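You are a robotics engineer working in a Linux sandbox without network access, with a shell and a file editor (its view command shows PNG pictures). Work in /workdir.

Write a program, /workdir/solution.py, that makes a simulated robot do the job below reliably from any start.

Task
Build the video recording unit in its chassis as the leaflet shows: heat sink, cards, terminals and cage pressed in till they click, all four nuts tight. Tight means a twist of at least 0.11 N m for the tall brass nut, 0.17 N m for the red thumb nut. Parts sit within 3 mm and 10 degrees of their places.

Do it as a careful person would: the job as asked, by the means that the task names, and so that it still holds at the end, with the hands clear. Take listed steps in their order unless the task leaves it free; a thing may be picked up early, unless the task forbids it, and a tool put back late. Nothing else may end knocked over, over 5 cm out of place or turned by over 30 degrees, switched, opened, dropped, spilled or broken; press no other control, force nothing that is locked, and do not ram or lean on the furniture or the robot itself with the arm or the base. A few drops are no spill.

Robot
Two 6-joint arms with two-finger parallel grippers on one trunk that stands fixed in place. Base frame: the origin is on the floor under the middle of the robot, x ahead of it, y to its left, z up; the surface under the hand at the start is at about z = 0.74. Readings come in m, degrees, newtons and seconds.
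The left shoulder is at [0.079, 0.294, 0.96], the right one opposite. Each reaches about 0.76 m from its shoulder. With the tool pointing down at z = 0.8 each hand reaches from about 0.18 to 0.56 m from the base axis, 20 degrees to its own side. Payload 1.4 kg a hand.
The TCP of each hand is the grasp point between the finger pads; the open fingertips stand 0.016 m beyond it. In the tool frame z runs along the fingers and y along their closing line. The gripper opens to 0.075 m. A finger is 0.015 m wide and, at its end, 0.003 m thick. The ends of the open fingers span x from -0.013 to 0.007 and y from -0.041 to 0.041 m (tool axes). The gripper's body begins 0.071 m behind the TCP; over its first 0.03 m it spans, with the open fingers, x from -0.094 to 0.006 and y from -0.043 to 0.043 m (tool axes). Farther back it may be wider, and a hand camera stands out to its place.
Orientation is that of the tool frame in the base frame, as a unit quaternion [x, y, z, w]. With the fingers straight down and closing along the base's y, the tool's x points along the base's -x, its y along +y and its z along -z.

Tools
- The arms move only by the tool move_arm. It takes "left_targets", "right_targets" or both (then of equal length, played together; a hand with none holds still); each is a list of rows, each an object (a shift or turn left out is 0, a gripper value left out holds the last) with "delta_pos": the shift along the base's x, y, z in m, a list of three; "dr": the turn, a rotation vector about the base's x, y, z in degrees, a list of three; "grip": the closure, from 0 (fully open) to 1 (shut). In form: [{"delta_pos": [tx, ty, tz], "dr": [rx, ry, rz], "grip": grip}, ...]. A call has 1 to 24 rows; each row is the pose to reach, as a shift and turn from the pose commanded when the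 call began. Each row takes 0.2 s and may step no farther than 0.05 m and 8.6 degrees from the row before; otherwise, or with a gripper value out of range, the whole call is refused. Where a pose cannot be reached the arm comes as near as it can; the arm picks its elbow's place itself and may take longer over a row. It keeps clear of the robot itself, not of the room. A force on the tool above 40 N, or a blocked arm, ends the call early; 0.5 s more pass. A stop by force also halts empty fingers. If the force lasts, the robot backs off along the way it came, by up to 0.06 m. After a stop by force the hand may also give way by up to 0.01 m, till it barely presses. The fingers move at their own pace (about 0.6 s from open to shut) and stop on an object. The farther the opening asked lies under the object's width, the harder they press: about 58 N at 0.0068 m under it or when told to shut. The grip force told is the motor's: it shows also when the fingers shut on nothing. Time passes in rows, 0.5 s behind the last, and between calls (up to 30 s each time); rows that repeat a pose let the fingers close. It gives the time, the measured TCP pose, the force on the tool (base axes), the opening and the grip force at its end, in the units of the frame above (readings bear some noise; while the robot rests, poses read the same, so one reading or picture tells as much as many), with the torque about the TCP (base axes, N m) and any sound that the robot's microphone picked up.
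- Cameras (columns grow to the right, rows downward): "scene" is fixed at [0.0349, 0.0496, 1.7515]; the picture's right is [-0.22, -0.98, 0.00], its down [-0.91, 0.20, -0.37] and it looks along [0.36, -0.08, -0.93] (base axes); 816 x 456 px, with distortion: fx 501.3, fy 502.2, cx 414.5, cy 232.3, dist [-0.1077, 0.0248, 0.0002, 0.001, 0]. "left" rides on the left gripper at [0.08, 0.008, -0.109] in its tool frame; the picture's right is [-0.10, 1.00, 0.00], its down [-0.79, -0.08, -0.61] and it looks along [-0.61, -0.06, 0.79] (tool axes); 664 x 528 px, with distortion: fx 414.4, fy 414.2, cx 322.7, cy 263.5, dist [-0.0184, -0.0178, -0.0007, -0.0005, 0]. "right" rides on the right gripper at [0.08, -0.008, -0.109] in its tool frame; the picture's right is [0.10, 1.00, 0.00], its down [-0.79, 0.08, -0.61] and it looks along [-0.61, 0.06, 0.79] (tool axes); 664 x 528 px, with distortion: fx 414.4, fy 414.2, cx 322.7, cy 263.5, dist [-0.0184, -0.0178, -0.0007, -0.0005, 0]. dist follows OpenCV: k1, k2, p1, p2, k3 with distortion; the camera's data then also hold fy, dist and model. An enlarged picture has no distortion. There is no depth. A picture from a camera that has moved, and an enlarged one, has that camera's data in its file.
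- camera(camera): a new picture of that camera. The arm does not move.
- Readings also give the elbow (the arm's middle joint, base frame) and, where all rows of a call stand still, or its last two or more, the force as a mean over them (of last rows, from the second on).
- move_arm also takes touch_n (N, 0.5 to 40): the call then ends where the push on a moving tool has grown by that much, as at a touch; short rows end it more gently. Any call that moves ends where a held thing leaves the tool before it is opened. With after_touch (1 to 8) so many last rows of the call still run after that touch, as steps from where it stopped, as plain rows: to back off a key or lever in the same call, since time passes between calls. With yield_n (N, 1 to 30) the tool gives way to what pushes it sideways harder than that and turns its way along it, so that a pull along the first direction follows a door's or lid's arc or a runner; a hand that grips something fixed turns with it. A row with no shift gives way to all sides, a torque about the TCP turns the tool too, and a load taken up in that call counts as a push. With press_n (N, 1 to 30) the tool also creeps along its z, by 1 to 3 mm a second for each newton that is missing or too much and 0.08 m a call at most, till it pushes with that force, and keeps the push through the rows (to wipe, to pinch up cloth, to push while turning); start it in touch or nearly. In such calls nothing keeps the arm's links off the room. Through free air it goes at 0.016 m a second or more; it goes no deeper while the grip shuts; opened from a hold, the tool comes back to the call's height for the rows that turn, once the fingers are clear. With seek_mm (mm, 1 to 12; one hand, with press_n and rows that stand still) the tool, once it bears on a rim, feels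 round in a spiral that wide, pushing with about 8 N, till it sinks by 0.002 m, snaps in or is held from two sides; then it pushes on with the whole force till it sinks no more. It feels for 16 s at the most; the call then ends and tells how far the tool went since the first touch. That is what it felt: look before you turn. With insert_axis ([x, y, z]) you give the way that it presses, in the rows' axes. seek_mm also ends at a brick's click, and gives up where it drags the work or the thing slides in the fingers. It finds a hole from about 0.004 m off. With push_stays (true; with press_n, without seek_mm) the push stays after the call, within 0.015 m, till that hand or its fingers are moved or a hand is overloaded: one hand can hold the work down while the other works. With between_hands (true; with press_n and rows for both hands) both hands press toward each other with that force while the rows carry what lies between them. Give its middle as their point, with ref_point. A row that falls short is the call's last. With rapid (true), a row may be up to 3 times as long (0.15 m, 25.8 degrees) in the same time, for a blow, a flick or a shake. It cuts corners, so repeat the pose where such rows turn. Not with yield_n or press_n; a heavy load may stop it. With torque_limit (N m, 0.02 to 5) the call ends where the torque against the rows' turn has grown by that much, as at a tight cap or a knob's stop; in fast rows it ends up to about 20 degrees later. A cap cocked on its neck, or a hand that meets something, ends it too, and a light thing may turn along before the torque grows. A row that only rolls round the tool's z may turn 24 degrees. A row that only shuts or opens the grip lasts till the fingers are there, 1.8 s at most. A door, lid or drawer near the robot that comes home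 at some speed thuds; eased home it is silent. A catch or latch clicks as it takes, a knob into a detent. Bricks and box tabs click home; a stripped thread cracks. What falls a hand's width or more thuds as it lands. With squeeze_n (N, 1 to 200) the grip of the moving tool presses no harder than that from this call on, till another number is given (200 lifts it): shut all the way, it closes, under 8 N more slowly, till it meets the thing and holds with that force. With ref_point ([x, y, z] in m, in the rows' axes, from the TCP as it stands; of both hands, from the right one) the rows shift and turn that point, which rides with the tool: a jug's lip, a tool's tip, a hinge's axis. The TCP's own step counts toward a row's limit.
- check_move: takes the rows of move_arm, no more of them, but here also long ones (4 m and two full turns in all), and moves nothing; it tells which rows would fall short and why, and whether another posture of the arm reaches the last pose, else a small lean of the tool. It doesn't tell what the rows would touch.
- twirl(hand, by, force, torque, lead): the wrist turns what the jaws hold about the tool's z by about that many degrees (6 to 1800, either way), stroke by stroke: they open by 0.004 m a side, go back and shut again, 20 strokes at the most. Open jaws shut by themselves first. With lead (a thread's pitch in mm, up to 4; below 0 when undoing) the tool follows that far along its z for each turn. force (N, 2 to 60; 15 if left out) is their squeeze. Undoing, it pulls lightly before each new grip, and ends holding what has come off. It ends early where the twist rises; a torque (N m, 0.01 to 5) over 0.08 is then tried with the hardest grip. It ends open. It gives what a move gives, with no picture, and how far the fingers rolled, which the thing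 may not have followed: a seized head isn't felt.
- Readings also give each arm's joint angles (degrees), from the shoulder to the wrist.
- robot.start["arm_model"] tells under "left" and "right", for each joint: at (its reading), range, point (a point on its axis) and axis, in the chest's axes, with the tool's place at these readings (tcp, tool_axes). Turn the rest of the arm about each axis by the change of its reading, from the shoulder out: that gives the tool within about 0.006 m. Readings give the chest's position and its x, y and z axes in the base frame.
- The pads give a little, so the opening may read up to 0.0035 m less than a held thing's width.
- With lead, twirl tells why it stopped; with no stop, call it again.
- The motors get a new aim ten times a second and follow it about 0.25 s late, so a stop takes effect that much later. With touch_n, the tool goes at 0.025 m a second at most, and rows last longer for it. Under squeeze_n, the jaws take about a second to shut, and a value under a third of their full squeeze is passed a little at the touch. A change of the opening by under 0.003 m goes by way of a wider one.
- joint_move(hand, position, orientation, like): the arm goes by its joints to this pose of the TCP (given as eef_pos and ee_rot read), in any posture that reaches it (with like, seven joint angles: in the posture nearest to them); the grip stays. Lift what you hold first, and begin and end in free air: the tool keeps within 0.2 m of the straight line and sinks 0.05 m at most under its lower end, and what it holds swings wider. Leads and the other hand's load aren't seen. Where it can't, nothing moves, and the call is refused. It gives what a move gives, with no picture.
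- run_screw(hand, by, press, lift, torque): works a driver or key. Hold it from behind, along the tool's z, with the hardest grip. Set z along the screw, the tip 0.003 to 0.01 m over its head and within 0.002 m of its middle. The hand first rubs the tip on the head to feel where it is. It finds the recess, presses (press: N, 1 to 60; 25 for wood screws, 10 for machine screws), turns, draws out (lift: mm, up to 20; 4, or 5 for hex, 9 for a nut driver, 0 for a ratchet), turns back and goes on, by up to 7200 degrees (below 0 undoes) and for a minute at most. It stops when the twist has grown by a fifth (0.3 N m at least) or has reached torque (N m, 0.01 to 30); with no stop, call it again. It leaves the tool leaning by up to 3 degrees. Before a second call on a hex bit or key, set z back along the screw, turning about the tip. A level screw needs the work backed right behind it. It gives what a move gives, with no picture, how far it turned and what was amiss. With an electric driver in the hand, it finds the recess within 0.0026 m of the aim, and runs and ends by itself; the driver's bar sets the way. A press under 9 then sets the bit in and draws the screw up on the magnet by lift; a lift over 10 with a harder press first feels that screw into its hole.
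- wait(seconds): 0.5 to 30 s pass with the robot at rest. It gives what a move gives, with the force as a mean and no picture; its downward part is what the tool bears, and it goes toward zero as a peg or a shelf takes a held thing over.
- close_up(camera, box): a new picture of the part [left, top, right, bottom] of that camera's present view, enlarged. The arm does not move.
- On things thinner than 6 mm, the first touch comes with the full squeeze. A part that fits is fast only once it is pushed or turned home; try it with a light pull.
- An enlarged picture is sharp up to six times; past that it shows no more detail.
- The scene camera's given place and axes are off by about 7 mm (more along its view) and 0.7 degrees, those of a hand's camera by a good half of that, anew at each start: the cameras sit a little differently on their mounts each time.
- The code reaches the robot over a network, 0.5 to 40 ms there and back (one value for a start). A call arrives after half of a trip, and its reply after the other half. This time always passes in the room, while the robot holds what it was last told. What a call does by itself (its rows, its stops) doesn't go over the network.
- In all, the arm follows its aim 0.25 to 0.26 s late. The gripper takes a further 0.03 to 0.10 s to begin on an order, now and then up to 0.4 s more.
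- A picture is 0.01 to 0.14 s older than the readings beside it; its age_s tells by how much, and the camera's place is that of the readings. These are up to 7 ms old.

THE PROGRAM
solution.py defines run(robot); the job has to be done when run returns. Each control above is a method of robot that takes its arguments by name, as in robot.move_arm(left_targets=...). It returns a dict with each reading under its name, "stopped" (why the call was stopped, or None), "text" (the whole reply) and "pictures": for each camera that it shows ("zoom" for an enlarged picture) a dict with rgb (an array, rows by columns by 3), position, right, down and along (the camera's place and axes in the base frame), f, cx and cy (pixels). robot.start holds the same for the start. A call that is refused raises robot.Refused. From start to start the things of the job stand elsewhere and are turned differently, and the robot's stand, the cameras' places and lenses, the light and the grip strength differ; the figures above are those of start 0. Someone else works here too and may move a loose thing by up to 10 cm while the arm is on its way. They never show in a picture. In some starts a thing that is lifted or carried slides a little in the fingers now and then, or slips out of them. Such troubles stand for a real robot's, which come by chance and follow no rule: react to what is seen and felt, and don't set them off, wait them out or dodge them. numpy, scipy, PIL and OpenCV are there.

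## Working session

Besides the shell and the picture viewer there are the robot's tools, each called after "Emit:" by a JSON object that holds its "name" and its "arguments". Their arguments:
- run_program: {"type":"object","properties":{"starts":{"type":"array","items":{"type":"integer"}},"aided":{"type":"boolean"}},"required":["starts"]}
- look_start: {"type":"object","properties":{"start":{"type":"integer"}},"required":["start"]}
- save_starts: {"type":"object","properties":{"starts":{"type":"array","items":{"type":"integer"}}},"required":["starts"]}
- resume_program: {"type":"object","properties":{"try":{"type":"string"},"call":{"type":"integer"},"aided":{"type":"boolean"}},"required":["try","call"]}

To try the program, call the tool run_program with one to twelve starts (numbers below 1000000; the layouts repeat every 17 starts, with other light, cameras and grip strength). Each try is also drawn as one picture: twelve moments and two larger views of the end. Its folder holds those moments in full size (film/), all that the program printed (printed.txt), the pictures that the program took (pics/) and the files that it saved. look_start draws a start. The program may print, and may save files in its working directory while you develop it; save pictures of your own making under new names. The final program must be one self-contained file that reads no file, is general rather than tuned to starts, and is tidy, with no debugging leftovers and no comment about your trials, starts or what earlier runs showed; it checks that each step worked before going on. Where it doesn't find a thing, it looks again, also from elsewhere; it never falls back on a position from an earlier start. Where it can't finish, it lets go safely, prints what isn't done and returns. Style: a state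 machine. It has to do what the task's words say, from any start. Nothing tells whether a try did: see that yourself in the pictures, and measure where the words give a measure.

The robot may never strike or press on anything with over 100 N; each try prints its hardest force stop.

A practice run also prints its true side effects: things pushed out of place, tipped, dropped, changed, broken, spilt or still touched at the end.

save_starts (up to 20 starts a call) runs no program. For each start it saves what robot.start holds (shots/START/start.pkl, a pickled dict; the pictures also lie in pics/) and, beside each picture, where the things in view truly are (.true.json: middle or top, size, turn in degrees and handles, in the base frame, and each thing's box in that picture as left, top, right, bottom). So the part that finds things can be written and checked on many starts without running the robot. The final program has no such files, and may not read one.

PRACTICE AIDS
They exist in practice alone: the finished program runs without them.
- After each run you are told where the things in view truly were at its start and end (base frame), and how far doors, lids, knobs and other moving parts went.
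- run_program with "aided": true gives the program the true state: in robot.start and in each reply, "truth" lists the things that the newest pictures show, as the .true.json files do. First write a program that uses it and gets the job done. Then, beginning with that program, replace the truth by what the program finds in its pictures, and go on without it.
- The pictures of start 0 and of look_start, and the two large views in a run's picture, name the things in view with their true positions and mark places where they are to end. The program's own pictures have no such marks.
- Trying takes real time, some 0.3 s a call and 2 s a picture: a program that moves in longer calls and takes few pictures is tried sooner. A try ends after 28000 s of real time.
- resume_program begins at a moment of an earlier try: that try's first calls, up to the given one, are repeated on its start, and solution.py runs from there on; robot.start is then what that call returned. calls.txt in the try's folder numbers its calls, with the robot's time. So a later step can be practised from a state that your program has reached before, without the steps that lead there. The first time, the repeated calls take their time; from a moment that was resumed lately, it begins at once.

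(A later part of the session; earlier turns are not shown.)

```bash
cd /workdir && cat src/f_arm.py src/g_motion.py
```

```text
# --------------------------------------------------------------------------------------------------------- arm

STIFFNESS = np.radians([80.0, 80, 80, 10, 10, 10]) * 1000
FRICTION = np.array([0.15, 0.46, 0.27, 0.22, 0.18, 0.22])
SCATTER = np.array([0.12, 0.2, 0.4, 0.35, 0.17, 0.17])
ROW_SHIFT, ROW_TURN, ROWS = 47.0, 8.2, 24

# What is learnt of an arm: joint offsets, how three joints bend, the kit's shift and turn, the tool's shift and turn.
USUAL_BEND = (0.6, 0.0, 0.85)
ERROR_SPREAD = np.array([1, 1.5, 1.5, 3, 3, 4, 0.5, 0.4, 0.5, 15, 15, 8, 0.6, 0.6, 1, 0.7, 0.7, 0.7, 0.3, 0.3, 0.3])
KIT_NEAR = np.array([535.0, 0.0, 750.0])
UNEXPLAINED = np.diag(np.r_[0.7, 0.7, 0.7, 0.18, 0.18, 0.18] ** 2)


def difference(A, B):
    """The shift of the origin and the turn that lead from pose B to pose A."""
    return np.r_[A[:3, 3] - B[:3, 3], spin_of(A[:3, :3] @ B[:3, :3].T)]


def displaced(T, step):
    """The pose that differs from T by that much."""
    return pose(T[:3, 3] + step[:3], spin(step[3:]) @ T[:3, :3])


class Trouble(Exception):
    """A step did not go as planned."""


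class Calibration:
    """Where the tool truly is in the world for given joint readings, learnt from sightings of the kit."""

    def __init__(self, side, kit):
        self.side, self.sightings = side, []
        self.guess = np.r_[np.zeros(6), USUAL_BEND, kit[:3, 3] - KIT_NEAR, spin_of(kit), np.zeros(6)]
        self.errors, self.spread = self.guess, np.diag(ERROR_SPREAD ** 2)

    @staticmethod
    def frames(errors):
        return pose(KIT_NEAR + errors[9:12], spin(errors[12:15])), pose(errors[15:18], spin(errors[18:21]))

    @staticmethod
    def bend(q, errors):
        lever = np.sin(np.radians(np.cumsum(q[..., 1:4], -1)))
        extra = np.zeros(np.shape(q)) + errors[:6]
        extra[..., 1:4] += errors[6:9] * (lever - (0.5, 0.9, 0.3))
        return extra

    def tool(self, q, errors=None):
        errors = self.errors if errors is None else errors
        kit, tip = self.frames(errors)
        return inv(kit) @ chain(self.side, q + self.bend(q, errors))[0] @ tip

    def readings(self, T):
        """The joint readings at which the tool is at these world poses."""
        kit, tip = self.frames(self.errors)
        true = joints(self.side, kit @ T @ inv(tip))
        q = true - self.bend(true - self.errors[:6], self.errors)
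        q[..., 2] = np.where(true[..., 2] < JOINT_LOW[2] - 4, np.minimum(true[..., 2], q[..., 2]), q[..., 2])
        return q

    def rates(self, q):
        here = self.tool(q)
        return np.array([difference(self.tool(q, self.errors + d), here) for d in 0.1 * np.eye(len(self.errors))]).T / 0.1

    def doubt(self, q):
        """The covariance of the tool's pose."""
        J = self.rates(q)
        return J @ self.spread @ J.T + UNEXPLAINED

    def learn(self, q, T, info):
        """Takes in a sighting of the tool at T. One that disagrees with all the others counts for little."""
        noise = 4 * np.linalg.inv(info + trust(100, 30)) + UNEXPLAINED
        self.sightings = self.sightings[:12] + self.sightings[12:][-45:] + [[q, T, noise, None]]
        for _ in range(4 if len(self.sightings) < 6 else 1):
            for sighting in self.sightings:
                if len(self.sightings) < 6 or sighting[3] is None:
                    sighting[3] = self.rates(sighting[0])
            misses = np.array([difference(T, self.tool(q)) for q, T, _, _ in self.sightings])
            noises, J = (np.array([sighting[k] for sighting in self.sightings]) for k in (2, 3))
            for again in range(4):
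                JW = J.transpose(0, 2, 1) @ np.linalg.inv(noises)
                self.spread = np.linalg.inv(np.diag(ERROR_SPREAD ** -2) + (JW @ J).sum(0))
                step = self.spread @ ((self.guess - self.errors) / ERROR_SPREAD ** 2 + np.einsum("kij,kj->i", JW, misses))
                rest = (misses - J @ step)[..., None]
                odd = (rest * np.linalg.solve(noises - J @ self.spread @ J.transpose(0, 2, 1), rest)).sum((1, 2))
                if len(odd) < 4 or odd.max() < 35:
                    break
                noises[odd.argmax()] *= 30
            self.errors = self.errors + step


class Arm:
    """One arm. aim is the pose last commanded and read the pose last read, both in the base frame.
    The aim is reckoned so that the tool comes to it with its load; sag is what the load takes."""

    def __init__(self, robot, side, kit):
        self.robot, self.side = robot, side
        self.calibration = Calibration(side, kit)
        self.local = HERE
        self.note(robot.start)
        self.aim = self.read
        self.told_mount = inv(self.read) @ View(robot.start["pictures"][side]).told
        self.mount = self.told_mount
        self.opening, self.load, self.anchor = WIDEST, None, None
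        self.heard, self.whites, self.wary = "", [], 0.0
        self.sag, self.slipped = np.zeros(6), False

    def call(self, control, **arguments):
        reply = getattr(self.robot, control)(**arguments)
        self.heard += str(reply.get("heard") or "")
        return reply

    def note(self, reply):
        def value(name):
            return np.asarray(reply[f"{self.side}_{name}"], float)

        self.read = pose(1000 * value("eef_pos"), Rotation.from_quat(value("ee_rot")).as_matrix())
        self.q, self.width = joints(self.side, self.read), 1000 * float(value("width"))
        self.force, self.moment, self.squeeze = value("force"), value("moment"), float(value("gripper_force"))

    def steady(self):
        """Reads the pose anew till two readings agree."""
        for _ in range(3):
            before = self.read
            self.note(self.call("wait", seconds=0.5))
            if gap(before, self.read)[0] < 1.5:
                break
            debug("UNSTEADY", self.side, (self.q - joints(self.side, before)).round(1), difference(self.read, before).round(1))  #d

    @property
    def T(self):
        """The tool's pose in the world."""
        return self.local @ self.calibration.tool(self.q)

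    @property
    def kit(self):
        """The world's pose in the base frame."""
        return Calibration.frames(self.calibration.errors)[0]

    @property
    def known(self):
        return len(self.calibration.sightings) >= 3 and len(self.whites) > 0

    @property
    def white(self):
        """The shades in which the hand's camera shows the mat."""
        return np.median(self.whites, 0)

    def readings(self, T):
        return self.calibration.readings(inv(self.local) @ T)

    def reach(self, poses):
        """The leeway that the joints and the trunk leave at these world poses; negative where the arm cannot go."""
        q = self.readings(poses)
        spare = leeway(q)
        some = spare > 0
        if some.any():
            spare[some] = np.minimum(spare[some], 2 * (trunk_room(self.side, q[some]) - self.wary) - 2.5)
        return spare

    def shell(self):
        """The hand with what it holds."""
        hand = hand_shell(self.side, self.width)
        if self.load is None:
            return hand
        return np.vstack([hand, shell_of(apply(self.load.T, self.load.model.skin), 0)])

    def cover(self):
        """What hides things from the hand's camera."""
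        T = self.T
        return [(hand_cover(round(self.width * 2) / 2), T)] + ([(self.load.model, T @ self.load.T)] if self.load else [])

    def send(self, aims, openings=None, **options):
        """Plays the aims as rows, each with its opening of the fingers. Tells whether they all ran."""
        openings = np.clip(np.broadcast_to(self.opening if openings is None else openings, len(aims)), 0, WIDEST)
        self.opening, lag = float(openings[-1]), difference(self.read, self.aim)
        for k in range(0, len(aims), ROWS):
            steps = [difference(T, self.aim) for T in aims[k:k + ROWS]]
            rows = [{"delta_pos": (s[:3] / 1000).tolist(), "dr": s[3:].tolist(), "grip": float(1 - opening / WIDEST)}
                    for s, opening in zip(steps, openings[k:])]
            reply = self.call("move_arm", **{self.side + "_targets": rows}, **options)
            self.note(reply)
            self.wary = min(self.wary + 3 * ("robot's body" in reply["text"]), 9)
            trace(self, aims[k:k + ROWS])  #d
            self.aim, self.slipped = aims[k:k + ROWS][-1], "left the tool" in reply["text"]
            if reply["stopped"] or "out of reach" in reply["text"]:
                self.steady()
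                self.aim, self.sag = self.read, np.zeros(6)
                return False
        if np.linalg.norm((difference(self.read, self.aim) - lag)[:3]) > 5:
            self.steady()
        return True

    def follow(self, legs):
        """Moves the aim straight in joint space through the postures of each leg, easing in and out of the legs."""
        aims, start = [], joints(self.side, self.aim)
        for leg in legs:
            corners = np.vstack([start, leg])
            fine = np.vstack([corners[:1]] + [np.linspace(a, b, 7)[1:] for a, b in zip(corners, corners[1:])])
            poses = [chain(self.side, q)[0] for q in fine]
            run = np.cumsum([0] + [max(d / ROW_SHIFT, a / ROW_TURN, 1e-6) for d, a in map(gap, poses, poses[1:])])
            size = run[-1] * 1.03
            count = int(np.ceil(size + min(size, 2) / 2))
            speeds = np.minimum(np.minimum(np.arange(count), np.arange(count)[::-1]) / 2 + 0.5, 1)
            marks = run[-1] * np.cumsum(speeds) / speeds.sum()
            aims += [chain(self.side, q)[0] for q in np.array([np.interp(marks, run, column) for column in fine.T]).T]
            start = corners[-1]
        return self.send(aims + aims[-1:])

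    def posture(self, T, force=(0, 0, 0), point=(0, 0, 0)):
        """The joint aims that hold the tool at T while a point of it pushes with a force (N)."""
        q = bent(self.readings(T), STRAIGHTEST)
        J = jacobian(self.side, q, apply(chain(self.side, q)[0], point))
        return q + np.degrees(J[:3]).T @ force / STIFFNESS

    def rows(self, postures, lead=1.0):
        """The aims that lead through joint aims, each joint led by that share of its friction."""
        postures, aims = np.array(postures), [self.aim]
        earlier = np.vstack([np.tile(self.q, (4, 1)), postures])[:len(postures)]
        for q in postures + lead * FRICTION * np.tanh((postures - earlier) / SCATTER):
            last, goal = aims[-1], chain(self.side, q)[0]
            count = int(max(np.divide(gap(last, goal), (ROW_SHIFT, ROW_TURN)))) + 1
            aims += [blend(last, goal, (k + 1) / count) for k in range(count)]
        return aims[1:]

    def steer(self, postures, lead=1.0, rest=1):
        """Plays joint aims and then rests for some rows. Tells whether they all ran."""
        aims = self.rows(postures, lead)
        return self.send(aims + aims[-1:] * rest)

    def glide(self, goals, step=6.0, point=(0, 0, 0), force=(0, 0, 0)):
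        """Moves a point of the tool straight from pose to pose, by about step mm a row."""
        postures = []
        for start, goal in zip([self.T, *goals], goals):
            count = int(max(np.divide(gap(start, goal, point), (step, step)))) + 1
            postures += [self.posture(blend(start, goal, (k + 1) / count, point), force, point) for k in range(count)]
        if not self.steer(postures):
            raise Trouble("the arm was stopped")

    def miss(self, T, point=(0, 0, 0)):
        return apply(T, point) - apply(self.T, point)

    def learn_aim(self, T):
        """In free air, what the tool misses of a pose beyond its scatter is owed to the load or to a stop."""
        q = bent(self.readings(T), STRAIGHTEST)
        share = 0.95 - 0.85 * np.exp(-np.sum(((q - self.q) / SCATTER) ** 2) / 40)
        miss = share * difference(self.read, chain(self.side, q)[0])
        self.aim, self.sag = displaced(self.aim, miss), self.sag + miss * (self.load is not None)

    def unload(self):
        self.aim, self.sag, self.load = displaced(self.aim, -self.sag), np.zeros(6), None

    def settle(self, T, within=(1.5, 1.5, 2.5), tries=3, point=(0, 0, 0)):
        """Glides to a pose in free air, again till it is there."""
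        for _ in range(tries):
            self.glide([T], 8.0, point)
            self.learn_aim(T)
            debug(f"   settle {self.miss(T, point).round(1)} {gap(T, self.T)[1]:.1f}")  #d
            if (np.abs(self.miss(T, point)) < within).all() and gap(T, self.T)[1] < 1.0:
                break

    def open(self, opening):
        self.send([self.aim], opening, squeeze_n=200)

    def close(self, force):
        self.send([self.aim], 0, squeeze_n=force)

    def frame_round(self, points, least=110):
        """The corners of the part of the camera's view that shows some world points."""
        q = apply(inv(self.T @ self.mount), points)
        pixels = HAND_CENTRE + HAND_FOCUS * q[:, :2] / np.maximum(q[:, 2:], 1)
        half = HAND_SIZE / 2 * np.clip((np.ptp(pixels, axis=0) / HAND_SIZE).max(), least / HAND_SIZE[0], 1)
        middle = np.clip((pixels.min(0) + pixels.max(0)) / 2, half, HAND_SIZE - half)
        return np.r_[middle - half, middle + half].round().astype(int).tolist()

    def picture(self, points=None):
        """A picture of the hand's camera at rest, enlarged to these world points if any are given."""
        for _ in range(3):
            if points is None:
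                view = View(self.call("camera", camera=self.side)["pictures"][self.side])
            else:
                view = View(self.call("close_up", camera=self.side, box=self.frame_round(points))["pictures"]["zoom"])
            if gap(view.told, self.read @ self.told_mount)[0] < 1.3:
                break
            debug("MOVED", self.side, difference(view.told, self.read @ self.told_mount).round(1))  #d
            self.steady()
        view.T = self.T @ self.mount
        return view

# ------------------------------------------------------------------------------------------------------ motion

PARK = np.array([45.0, -5, 95, 75, 0, 0])
TRANSIT_ROOM, LEEWAY, SMALL_PARTS_TOP = 11.0, 2.5, 40.0


def raised(side, q, height):
    """The posture that holds the tool so much higher, or as near to that as the joints allow."""
    if height <= 0:
        return q
    q = bent(joints(side, shifted(chain(side, q)[0], height * Z)), JOINT_LOW[2] + LEEWAY)
    return np.clip(q, JOINT_LOW + LEEWAY, JOINT_HIGH - LEEWAY)


def passage(arm, relief, shell, a, b, floor):
    """The least room that the hand has on the straight way between two postures, also over a level floor."""
    count = int(np.abs((b - a) * (1, 1, 0.7, 0.5, 0.4, 0.3)).sum() / 1.6) + 2
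    trunk = trunk_room(arm.side, np.linspace(a, b, count))
    if trunk.min() < min(arm.wary + 2, trunk[0] - 0.5, trunk[-1] - 0.5):
        return -np.inf
    poses = np.array([arm.local @ arm.calibration.tool(q) for q in np.linspace(a, b, count)])
    return min(relief.room(poses, shell).min(), (poses[:, 2, :3] @ shell[:, :3].T + poses[:, 2, 3:]).min() - floor)


def route(arm, relief, goal):
    """Postures that lead to the goal: up, across and down, as low as there is room."""
    shell, ends = arm.shell(), (arm.q, goal)
    poses = np.array([arm.local @ arm.calibration.tool(q) for q in ends])
    tight = np.minimum(relief.room(poses, shell), 2) - 2.5
    floor = SMALL_PARTS_TOP if np.linalg.norm(poses[0, :2, 3] - poses[1, :2, 3]) > 70 else -np.inf
    inner = [np.r_[q[0] * share + PARK[0] * SIDES[arm.side] * (1 - share), PARK[1:4], q[4:] * share]
             for share in (1, 0.6) for q in [(arm.q + goal) / 2]]
    for middle, level in itertools.product([None] + inner, (-np.inf, 50, 75, 100, 125, 150, 175, 210, 250)):
        up, down = ([raised(arm.side, q, h) for h in np.linspace(0, lift, 2 + int(lift // 70))] if lift > 0 else [q]
                    for q, lift in zip(ends, np.maximum(level - poses[:, 2, 3], 0)))
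        across = [up[-1], down[-1]] if middle is None else [up[-1], middle, down[-1]]
        legs = [(across, TRANSIT_ROOM, floor), (up, tight[0], -np.inf), (down, tight[1], -np.inf)]
        if all(passage(arm, relief, shell, a, b, low) >= least for leg, least, low in legs for a, b in zip(leg, leg[1:])):
            return [leg for leg in (up[1:], across[1:], down[-2::-1]) if leg]
    raise Trouble("no free way for the arm")


def travel(arm, relief, goal):
    """Takes the arm to a posture or a world pose."""
    goal = goal if goal.ndim == 1 else bent(arm.readings(goal), STRAIGHTEST)
    if np.abs(goal - arm.q).max() > 0.8 and not arm.follow(route(arm, relief, goal)):
        raise Trouble("the arm was stopped on its way")


def vantages(arm, targets, distances, rng, slant=45):
    """Tool poses that the arm can take and from which its camera sees a target just past the fingertips."""
    count = len(targets)
    sight = arm.mount[:3, :3] @ unit([0, -0.22, 1])
    facing = np.degrees(np.arctan2(*(targets[:, :2] + KIT_NEAR[:2] - SHOULDER[:2] * (1, SIDES[arm.side])).T[::-1]))
    R = (Rotation.from_rotvec(np.outer(facing + rng.uniform(-120, 120, count), Z), degrees=True)
         * Rotation.from_rotvec(np.outer(angle(sight, Z) - rng.uniform(0, slant, count), Y), degrees=True)
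         * Rotation.from_matrix(DOWN)
         * Rotation.from_rotvec(np.outer(rng.uniform(-50, 50, count), sight), degrees=True)).as_matrix()
    poses = np.tile(HERE, (count, 1, 1))
    poses[:, :3, :3] = R
    poses[:, :3, 3] = targets - R @ arm.mount[:3, 3] - rng.uniform(*distances, (count, 1)) * (R @ sight)
    return poses[arm.reach(poses) > 2 * LEEWAY]


@functools.lru_cache(16)
def open_sky(side, width):
    """Which directions (every fourth pixel) the hand leaves free for its camera, with a margin."""
    eye = at(80, 8 * SIDES[side], -109)
    R = spin(5.7 * SIDES[side] * Z) @ spin(-37.6 * Y) @ spin(90 * Z)
    pixels = np.stack(np.meshgrid(*(np.arange(2, n, 4) for n in HAND_SIZE)), -1)
    rays = np.dstack([(pixels - HAND_CENTRE) / HAND_FOCUS, np.ones(pixels.shape[:2])]) @ R.T
    return ~hand_cover(width).hides(eye, eye + 300 * rays.reshape(-1, 3), 3.0).reshape(pixels.shape[:2])


def in_picture(arm, poses, points):
    """For each tool pose and each point: whether the hand's camera sees it past the fingers."""
    camera = poses @ arm.told_mount
    q = (points - camera[:, None, :3, 3]) @ camera[:, :3, :3]
    pixels = HAND_CENTRE + HAND_FOCUS * q[..., :2] / np.maximum(q[..., 2:], 1)
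    inside = ((pixels > 20) & (pixels < HAND_SIZE - 20)).all(-1)
    u, v = np.moveaxis(np.clip(pixels, 0, HAND_SIZE - 1).astype(int) // 4, -1, 0)
    return inside & open_sky(arm.side, round(arm.width))[v, u]
```

```bash
cd /workdir && cat src/i_search.py src/h_sight.py
```

```text
# ---------------------------------------------------------------------------------------------- finding the parts

CELLS, SHIFTS, FINE, SPINS = 10, 8, 4, 24
HALF_TURN = [np.eye(3), spin(180 * Z)]
SYMMETRIES = {"heat sink": HALF_TURN, "power card": HALF_TURN, "memory card": HALF_TURN, "filter": HALF_TURN,
              "terminal": HALF_TURN, "cage": HALF_TURN, "disk": HALF_TURN, "coin cell": HALF_TURN,
              "fan": [R @ spin(a * X) for R in HALF_TURN for a in (0, 90, 180, 270)]}
ROUND = {"brass nut": Z, "red nut": Z, "coin cell": Y}
ALWAYS_UPRIGHT = ("board", "lid")


def facing(direction):
    """A rotation whose z axis is the given direction."""
    return spin(swing(Z, direction))


def sight_lines(kind):
    """Directions from which a part looks different (its own frame)."""
    if kind in ROUND:
        return [spin(a * X) @ Z for a in range(0, 181, 12)]
    k = np.arange(170) + 0.5
    z = 1 - 2 * k / len(k)
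    lines = np.c_[np.sqrt(1 - z * z)[:, None] * np.c_[np.cos(2.39996 * k), np.sin(2.39996 * k)], z]
    merit = np.array([lines @ R.T @ (0.3, 0.5, 0.8) for R in SYMMETRIES.get(kind, HALF_TURN[:1])])
    return lines[(merit[0] > merit.max(0) - 0.12) & ((z > 0.2) | (kind not in ALWAYS_UPRIGHT))]


@functools.lru_cache(3)
def templates(kind):
    """Rotations of a part relative to a camera, and for each the edges and colours that it shows, cell by cell."""
    model, side = MODELS[kind], 2 * CELLS + 3
    cell, distance = model.radius / CELLS, max(280, 4 * model.radius)
    grid = np.array([(u, v, 0) for u in np.arange(-CELLS, CELLS, 0.7) for v in np.arange(-CELLS, CELLS, 0.7)])
    rotations, blocks = [], []
    turns = np.array([spin(a * Z) for a in np.arange(SPINS) * 360 / SPINS])
    for line in sight_lines(kind):
        R, eye = facing(-line), model.middle + distance * line
        p, t = model.outline(eye)
        keep = ~model.hides(eye, p)
        p, t = (p[keep] - model.middle) @ R, t[keep] @ R
        names = model.colours_seen(eye, model.middle + cell * grid @ R.T)
        places = np.vstack([p * distance / (distance + p[:, 2:]) / cell, grid[names != ""]])
        weights = np.r_[np.hypot(t[:, 0], t[:, 1]) * model.step / cell, np.full(len(places) - len(p), 0.49)]
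        normals = np.arctan2(t[:, 0], -t[:, 1]) / np.pi + 2 * np.arange(SPINS)[:, None] / SPINS
        planes = np.c_[np.round(normals * DIRECTIONS).astype(int) % DIRECTIONS,
                       np.tile([DIRECTIONS + COLOURS.index(n) for n in names[names != ""]], (SPINS, 1))]
        u, v = np.clip(np.round(places @ turns[:, :2].transpose(0, 2, 1)).astype(int) + CELLS + 1, 0, side - 1).T
        rows = np.broadcast_to(np.arange(SPINS)[:, None], planes.shape)
        block_ = sparse.csr_matrix((np.tile(weights, SPINS).astype(np.float32),
                                    (rows.ravel(), ((planes * side + v.T) * side + u.T).ravel())),
                                   (SPINS, (DIRECTIONS + len(COLOURS)) * side * side))
        block_.data = np.minimum(block_.data, np.where(block_.indices < DIRECTIONS * side * side, 1, 2)).astype(np.float32)
        blocks.append(block_)
        rotations.append(turns @ R.T)
    return np.vstack(rotations), sparse.vstack(blocks).tocsr()


def hidden(view, pixels, covers, depth):
    """Which pixels are outside the picture or show one of the covers nearer than depth."""
    eye, ends = view.T[:3, 3], view.T[:3, 3] + depth * view.rays(pixels)
    result = ~view.inside(pixels, 0)
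    for model, T in covers:
        result |= model.hides(apply(inv(T), eye), apply(inv(T), ends), model.halo)
    return result


def rough_poses(kind, view, place, covers, white, count):
    """The poses near a place that best explain the edges and colours there, whichever way up."""
    model, eye = MODELS[kind], view.T[:3, 3]
    cell, distance, side = model.radius / CELLS, np.linalg.norm(place - eye), 2 * (CELLS + SHIFTS) + 3
    R = view.T[:3, :3] @ facing(view.T[:3, :3].T @ (place - eye))
    patch_ = view.redrawn(R, FINE * distance / cell, FINE * side)
    J = patch_.tensor(0)
    planes = [edge_strength(J, k * np.pi / DIRECTIONS) for k in range(DIRECTIONS)]
    planes = [cv2.dilate(p, np.ones((5, 5))) for p in planes]
    planes = np.dstack([p - 0.15 - 0.5 * cv2.blur(p, (31, 31)) for p in planes] + [COLOUR_WEIGHT * colour_odds(patch_.rgb, white)])
    planes = planes.reshape(side, FINE, side, FINE, -1).mean((1, 3))
    centres = FINE * np.stack(np.meshgrid(np.arange(side), np.arange(side)), -1).reshape(-1, 2) + (FINE - 1) / 2
    pixels = view.pixels(eye + 100 * patch_.rays(centres))
    planes[hidden(view, pixels, covers, (place - eye) @ view.T[:3, 2]).reshape(side, side)] = 0
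    windows = np.lib.stride_tricks.sliding_window_view(planes.transpose(2, 0, 1), (2 * SHIFTS + 1,) * 2, (1, 2))
    rotations, matrix = templates(kind)
    scores = matrix @ windows.reshape(-1, (2 * SHIFTS + 1) ** 2).astype(np.float32)
    rotations, best = R @ rotations, scores.max(1)
    lean = np.degrees(np.arccos(np.clip(np.abs(rotations[:, 2]).max(1), 0, 1)))
    merit = best - 0.004 * best.max() * np.maximum(lean - 8, 0)
    if kind in ALWAYS_UPRIGHT:
        merit[rotations[:, 2, 2] < 0.85] = -np.inf
    poses = []
    while len(poses) < count and np.isfinite(merit.max()):
        k = merit.argmax()
        dv, du = np.divmod(scores[k].argmax(), 2 * SHIFTS + 1)
        middle = place + cell * R @ (du - SHIFTS, dv - SHIFTS, 0)
        poses.append(pose(middle - rotations[k] @ model.middle, rotations[k]))
        merit[likeness(kind, rotations, rotations[k]) < 22] = -np.inf
    return poses


def likeness(kind, rotations, R):
    """The angle between each of a stack of rotations and R, apart from turns that leave the part the same."""
    twins = np.array([R @ S for S in SYMMETRIES.get(kind, HALF_TURN[:1])])
    if kind in ROUND:
        cosines = (rotations @ ROUND[kind]) @ (twins @ ROUND[kind]).T
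    else:
        cosines = (np.einsum("...ij,kij->...k", rotations, twins) - 1) / 2
    return np.degrees(np.arccos(np.clip(cosines.max(-1), -1, 1)))


def lowered(model, T, way, base):
    """The pose moved along a direction till the part touches the mat, the table or a level base."""
    for _ in range(3):
        points = apply(T, model.skin)
        T = shifted(T, -way / way[2] * np.percentile(points[:, 2] - np.maximum(ground(points), base), 1))
    return T


def levelled(kind, T):
    """The nearest pose in which the part lies square, and the angle to it."""
    model, up = MODELS[kind], T[2, :3]
    ups = [sign * axis for axis in np.eye(3) for sign in (1, -1)]
    if kind in ROUND:
        ups = [ROUND[kind], -ROUND[kind], unit(up - (up @ ROUND[kind]) * ROUND[kind] + 1e-9 * X)]
    turn = swing(T[:3, :3] @ max(ups, key=lambda axis: axis @ up), Z)
    return turned(T, turn, apply(T, model.middle)), np.linalg.norm(turn)


def colour_match(model, T, view, covers, white):
    """The mean odds of the model's colours where it shows, and that area in squared radii and as a share."""
    eye, middle = view.T[:3, 3], apply(T, model.middle)
    steps = np.linspace(-1, 1, 41) * model.radius
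    points = middle + np.stack(np.meshgrid(steps, steps, [0]), -1).reshape(-1, 3) @ facing(middle - eye).T
    names = model.colours_seen(apply(inv(T), eye), apply(inv(T), points))
    pixels = view.pixels(points[names != ""])
    shown = ~hidden(view, pixels, covers, (middle - eye) @ view.T[:3, 2])
    if shown.sum() < 10:
        return 0.0, 0.0, 0.0
    u, v = np.round(pixels[shown]).astype(int).T
    odds = colour_odds(view.smooth()[v, u][None], white)[0]
    odds = odds[np.arange(len(u)), [COLOURS.index(n) for n in names[names != ""][shown]]]
    return float(odds.mean()), len(u) / 400, float(shown.mean())


def judged(model, found, view, covers, white):
    """Adds to a fit how well the colours agree, which share of the part shows, and a merit to compare fits by."""
    found.colour, area, found.shown = colour_match(model, found.T, view, covers, white)
    length = found.count * model.step / model.radius * max(len(model.edges()[0]) / 750, 1)
    found.merit = CELLS * (found.score - 0.3) * length + COLOUR_WEIGHT * CELLS ** 2 * found.colour * area
    return found


def blurs_for(model):
    return tuple(np.geomspace(model.radius / CELLS, max(0.22, model.radius / 150), 5))


def refined(kind, view, T, covers, white, base, near=0):
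    """Fits a part that lies loose, square on the ground if the picture allows that."""
    model, eye = MODELS[kind], view.T[:3, 3]
    blurs = blurs_for(model)[near:]
    T = lowered(model, T, apply(T, model.middle) - eye, base)
    found = fit(model, [view], T, trust((10, 10, 3), 15), blurs, covers, most=250)
    square, lean = levelled(kind, found.T)
    if lean < 25:
        square = lowered(model, square, apply(square, model.middle) - eye, base)
        prior = trust((5, 5, 3 if base > 0 else 0.5), (0.4, 0.4, 10))
        square = fit(model, [view], square, prior, blurs[2 * (lean < 4):], covers, most=250)
        found = square if square.score > found.score - 0.03 else found
    return judged(model, found, view, covers, white)


def retilted(kind, view, T, covers, white, base):
    """Fits of a part that is tilted otherwise than at T, for long parallel edges may match at a wrong tilt."""
    model, middle = MODELS[kind], apply(T, MODELS[kind].middle)
    axes, way = facing(middle - view.T[:3, 3]), middle - view.T[:3, 3]
    turns = itertools.product(range(-24, 25, 8), range(-24, 25, 8), (-5, 0, 5))
    poses = [lowered(model, turned(T, axes @ turn, middle), way, base) for turn in turns]
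    return [refined(kind, view, start, covers, white, base, 2)
            for _, start in slide(model, view, poses, 0.4 * model.radius, model.radius / 30, covers)[:5]]


def confirmed(model, view, T, covers, white):
    """Fits a part closely to a pose that is already well known."""
    return judged(model, fit(model, [view], T, trust(1.5, 2), blurs_for(model)[2:], covers), view, covers, white)


def right_way_round(view, T, covers):
    """The lid's pose or the same turned by half, whichever has the holes where the picture shows them."""
    def holes(T):
        p, t = along(MODELS["lid"].marks, 0.7)
        pixels, normals = image_normals(view, apply(T, p), t @ T[:3, :3].T)
        shown = ~hidden(view, pixels, covers, np.linalg.norm(apply(T, p[0]) - view.T[:3, 3]) - 30)
        shade = shades(view.rgb).mean(2)
        contrasts = []
        for ring_ in np.split(np.arange(len(p)), 2):
            if shown[ring_].all():
                (u, v), r = pixels[ring_].mean(0).round().astype(int), int(np.ptp(pixels[ring_], axis=0).max()) + 1
                around = shade[max(v - r, 0):v + r + 1, max(u - r, 0):u + r + 1]
                contrasts.append(np.abs(cv2.blur(around, (r // 3 + 1,) * 2) - np.median(around)).max())
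        return min(contrasts, default=0.2)

    return max((T, T @ pose(R=HALF_TURN[1])), key=holes)


def convincing(found):
    return found.score > 0.64 and found.colour > 0.05 and found.shown > 0.55 and found.score + 0.3 * found.colour > 0.8


def recognise(kind, view, place, covers, white, known=None, base=TABLE_Z):
    """The best fit of a part near a place. A known pose that still fits is only refined."""
    model, fits = MODELS[kind], []
    if known is not None:
        fits = [refined(kind, view, known, covers, white, base)]
        if fits[0].score > (0.78 if kind == "heat sink" else 0.7) and fits[0].colour > 0.05:
            return fits[0]
        best = max(fits[0], confirmed(model, view, known, covers, white), key=lambda found: found.score)
        if best.score > 0.6 and best.colour > 0.5 and gap(best.T, known, model.middle)[0] < 5:
            return best
    fits += [refined(kind, view, T, covers, white, base) for T in rough_poses(kind, view, place, covers, white, 7)]
    best = max(fits, key=lambda found: found.merit)
    for start in sorted(fits, key=lambda found: -found.merit)[:4]:
        if kind == "heat sink" and 0.3 < best.score < 0.78 and best.colour > 0.2 and best.shown > 0.5:
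            best = max([best] + retilted(kind, view, start.T, covers, white, base), key=lambda found: found.merit)
    if kind == "lid" and (known is None or gap(best.T, known)[0] > 8 or gap(best.T, known)[1] % 175 > 10):
        best.T = right_way_round(view, best.T, covers)
    elif kind == "lid" and gap(best.T, known)[1] > 90:
        best.T = best.T @ pose(R=HALF_TURN[1])
    return best

# ------------------------------------------------------------------------------------------- sightings of the kit

FINGER_BOX = [175, 150, 495, 404]
KIT_FOUND = 0.42


def find_kit(view):
    """The pose of the mat with the chassis in a picture of the scene camera (base frame)."""
    grid = [pose(KIT_NEAR + (x, y, 0), spin(a * Z)) for x in range(-120, 121, 60) for y in range(-150, 151, 60)
            for a in (-4, 0, 4)]
    starts = [pose(view.on_level(view.pixels(T[:3, 3]), KIT_NEAR[2]), T[:3, :3])
              for _, T in slide(KIT, view, grid, 36, 4, most=500)[:5]]
    return max((fit(KIT, [view], T, trust((20, 20, 8), (0.7, 0.7, 4)), (5, 3, 2)) for T in starts), key=lambda f: f.score)


def measure_mount(arm):
    """Learns how the hand's camera truly sits, from the outline of the fingers at two openings."""
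    eye, found = arm.told_mount[:3, 3], None
    for opening in (22, WIDEST):
        arm.open(opening)
        view = View(arm.robot.close_up(camera=arm.side, box=FINGER_BOX)["pictures"]["zoom"], arm.told_mount)
        model = finger_outlines(arm.width)
        model.middle = np.zeros(3)
        if found is None:
            starts = slide(model, view, [pose(d * arm.told_mount[:3, 2]) for d in range(-12, 13, 3)], 14, 0.6)[:4]
            found = max((fit(model, [view], T, trust(5, 0.4), (1.5, 1, 0.6, 0.4, 0.25), about=eye, anchor=HERE)
                         for _, T in starts), key=lambda f: f.score)
        else:
            found = fit(model, [view], found.T, found.info, (1, 0.6, 0.4, 0.25), about=apply(found.T, eye))
    arm.mount = inv(found.T) @ arm.told_mount
    return found.score


def register(arm, views, covers, model=KIT):
    """Corrects the arm's calibration by the fixed things in pictures taken from one pose. Gives the fit's score."""
    arm.local = HERE
    T = arm.T
    for view in views[::-1]:
        view.T = T @ arm.mount
    eye, sight, covers = view.T[:3, 3], view.T[:3, 2], [*arm.cover(), *covers]
    doubt = arm.calibration.doubt(arm.q)
    prior = np.linalg.inv(6 * doubt)
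    turn = np.sqrt(np.trace(doubt[3:, 3:]) / 3)
    shift = np.hypot(np.sqrt(np.trace(doubt[:3, :3]) / 3), 4 * turn)
    best = fit(model, views, HERE, prior, (1.6, 1, 0.6, 0.4), covers, T[:3, 3], most=300) if shift < 3 else Fit(HERE)
    if best.score < KIT_FOUND + 0.08 and (shift > 3 or best.count > 150):
        turns, depths = (step * np.arange(-n, n + 1) for step, n in ((2.5, min(int(1.8 * turn), 6)), (18, int(shift > 7))))
        poses = [shifted(turned(HERE, a * sight, eye), d * sight) for a in turns for d in depths]
        for _, start in slide(model, view, poses, np.clip(5 * shift, 28, 85), 3, covers, 200)[:4]:
            found = fit(model, views, start, prior / 6, (4, 2.5, 1.5, 1, 0.6, 0.4), covers, T[:3, 3], HERE, 300)
            best = max(best, found, key=lambda f: f.score)
            if best.score > KIT_FOUND + 0.15:
                break
    true = inv(best.T) @ T
    miss = difference(true, T)
    odd = miss @ np.linalg.solve(doubt, miss) > 60
    debug(f"  register {best.score:.2f} n{best.count} shift {shift:.1f} miss {miss.round(1)}", "ODD" * int(odd))  #d
    if best.score < KIT_FOUND + 0.1 * odd or best.count < (250 if odd or shift > 5 else 60):
        return 0.0
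    arm.calibration.learn(arm.q, true, best.seen)
    modelled = arm.calibration.tool(arm.q)
    rest = np.linalg.solve(best.seen + np.linalg.inv(UNEXPLAINED), best.seen @ difference(true, modelled))
    arm.local = shifted(turned(HERE, rest[3:], modelled[:3, 3]), rest[:3])
    for view in views:
        view.T = arm.T @ arm.mount
    return best.score


def chassis_vantage(arm, relief, earlier, rng):
    """A tool pose from which the camera sees much of the kit, with a posture unlike the earlier ones."""
    targets = rng.uniform((-70, -40, 0), (0, 70, 0), (900, 3))
    poses = vantages(arm, targets, (240, 360), rng, 48)[:150]
    poses = poses[relief.room(poses, arm.shell()) > TRANSIT_ROOM]
    if not len(poses):
        raise Trouble("no place to look at the kit from")
    q = arm.readings(poses)
    novelty = np.min([np.linalg.norm(q - other, axis=1) for other in earlier] + [np.full(len(q), 45)], 0)
    return poses[np.argmax(in_picture(arm, poses, KIT.edges()[0][::15]).mean(1) * novelty)]
```

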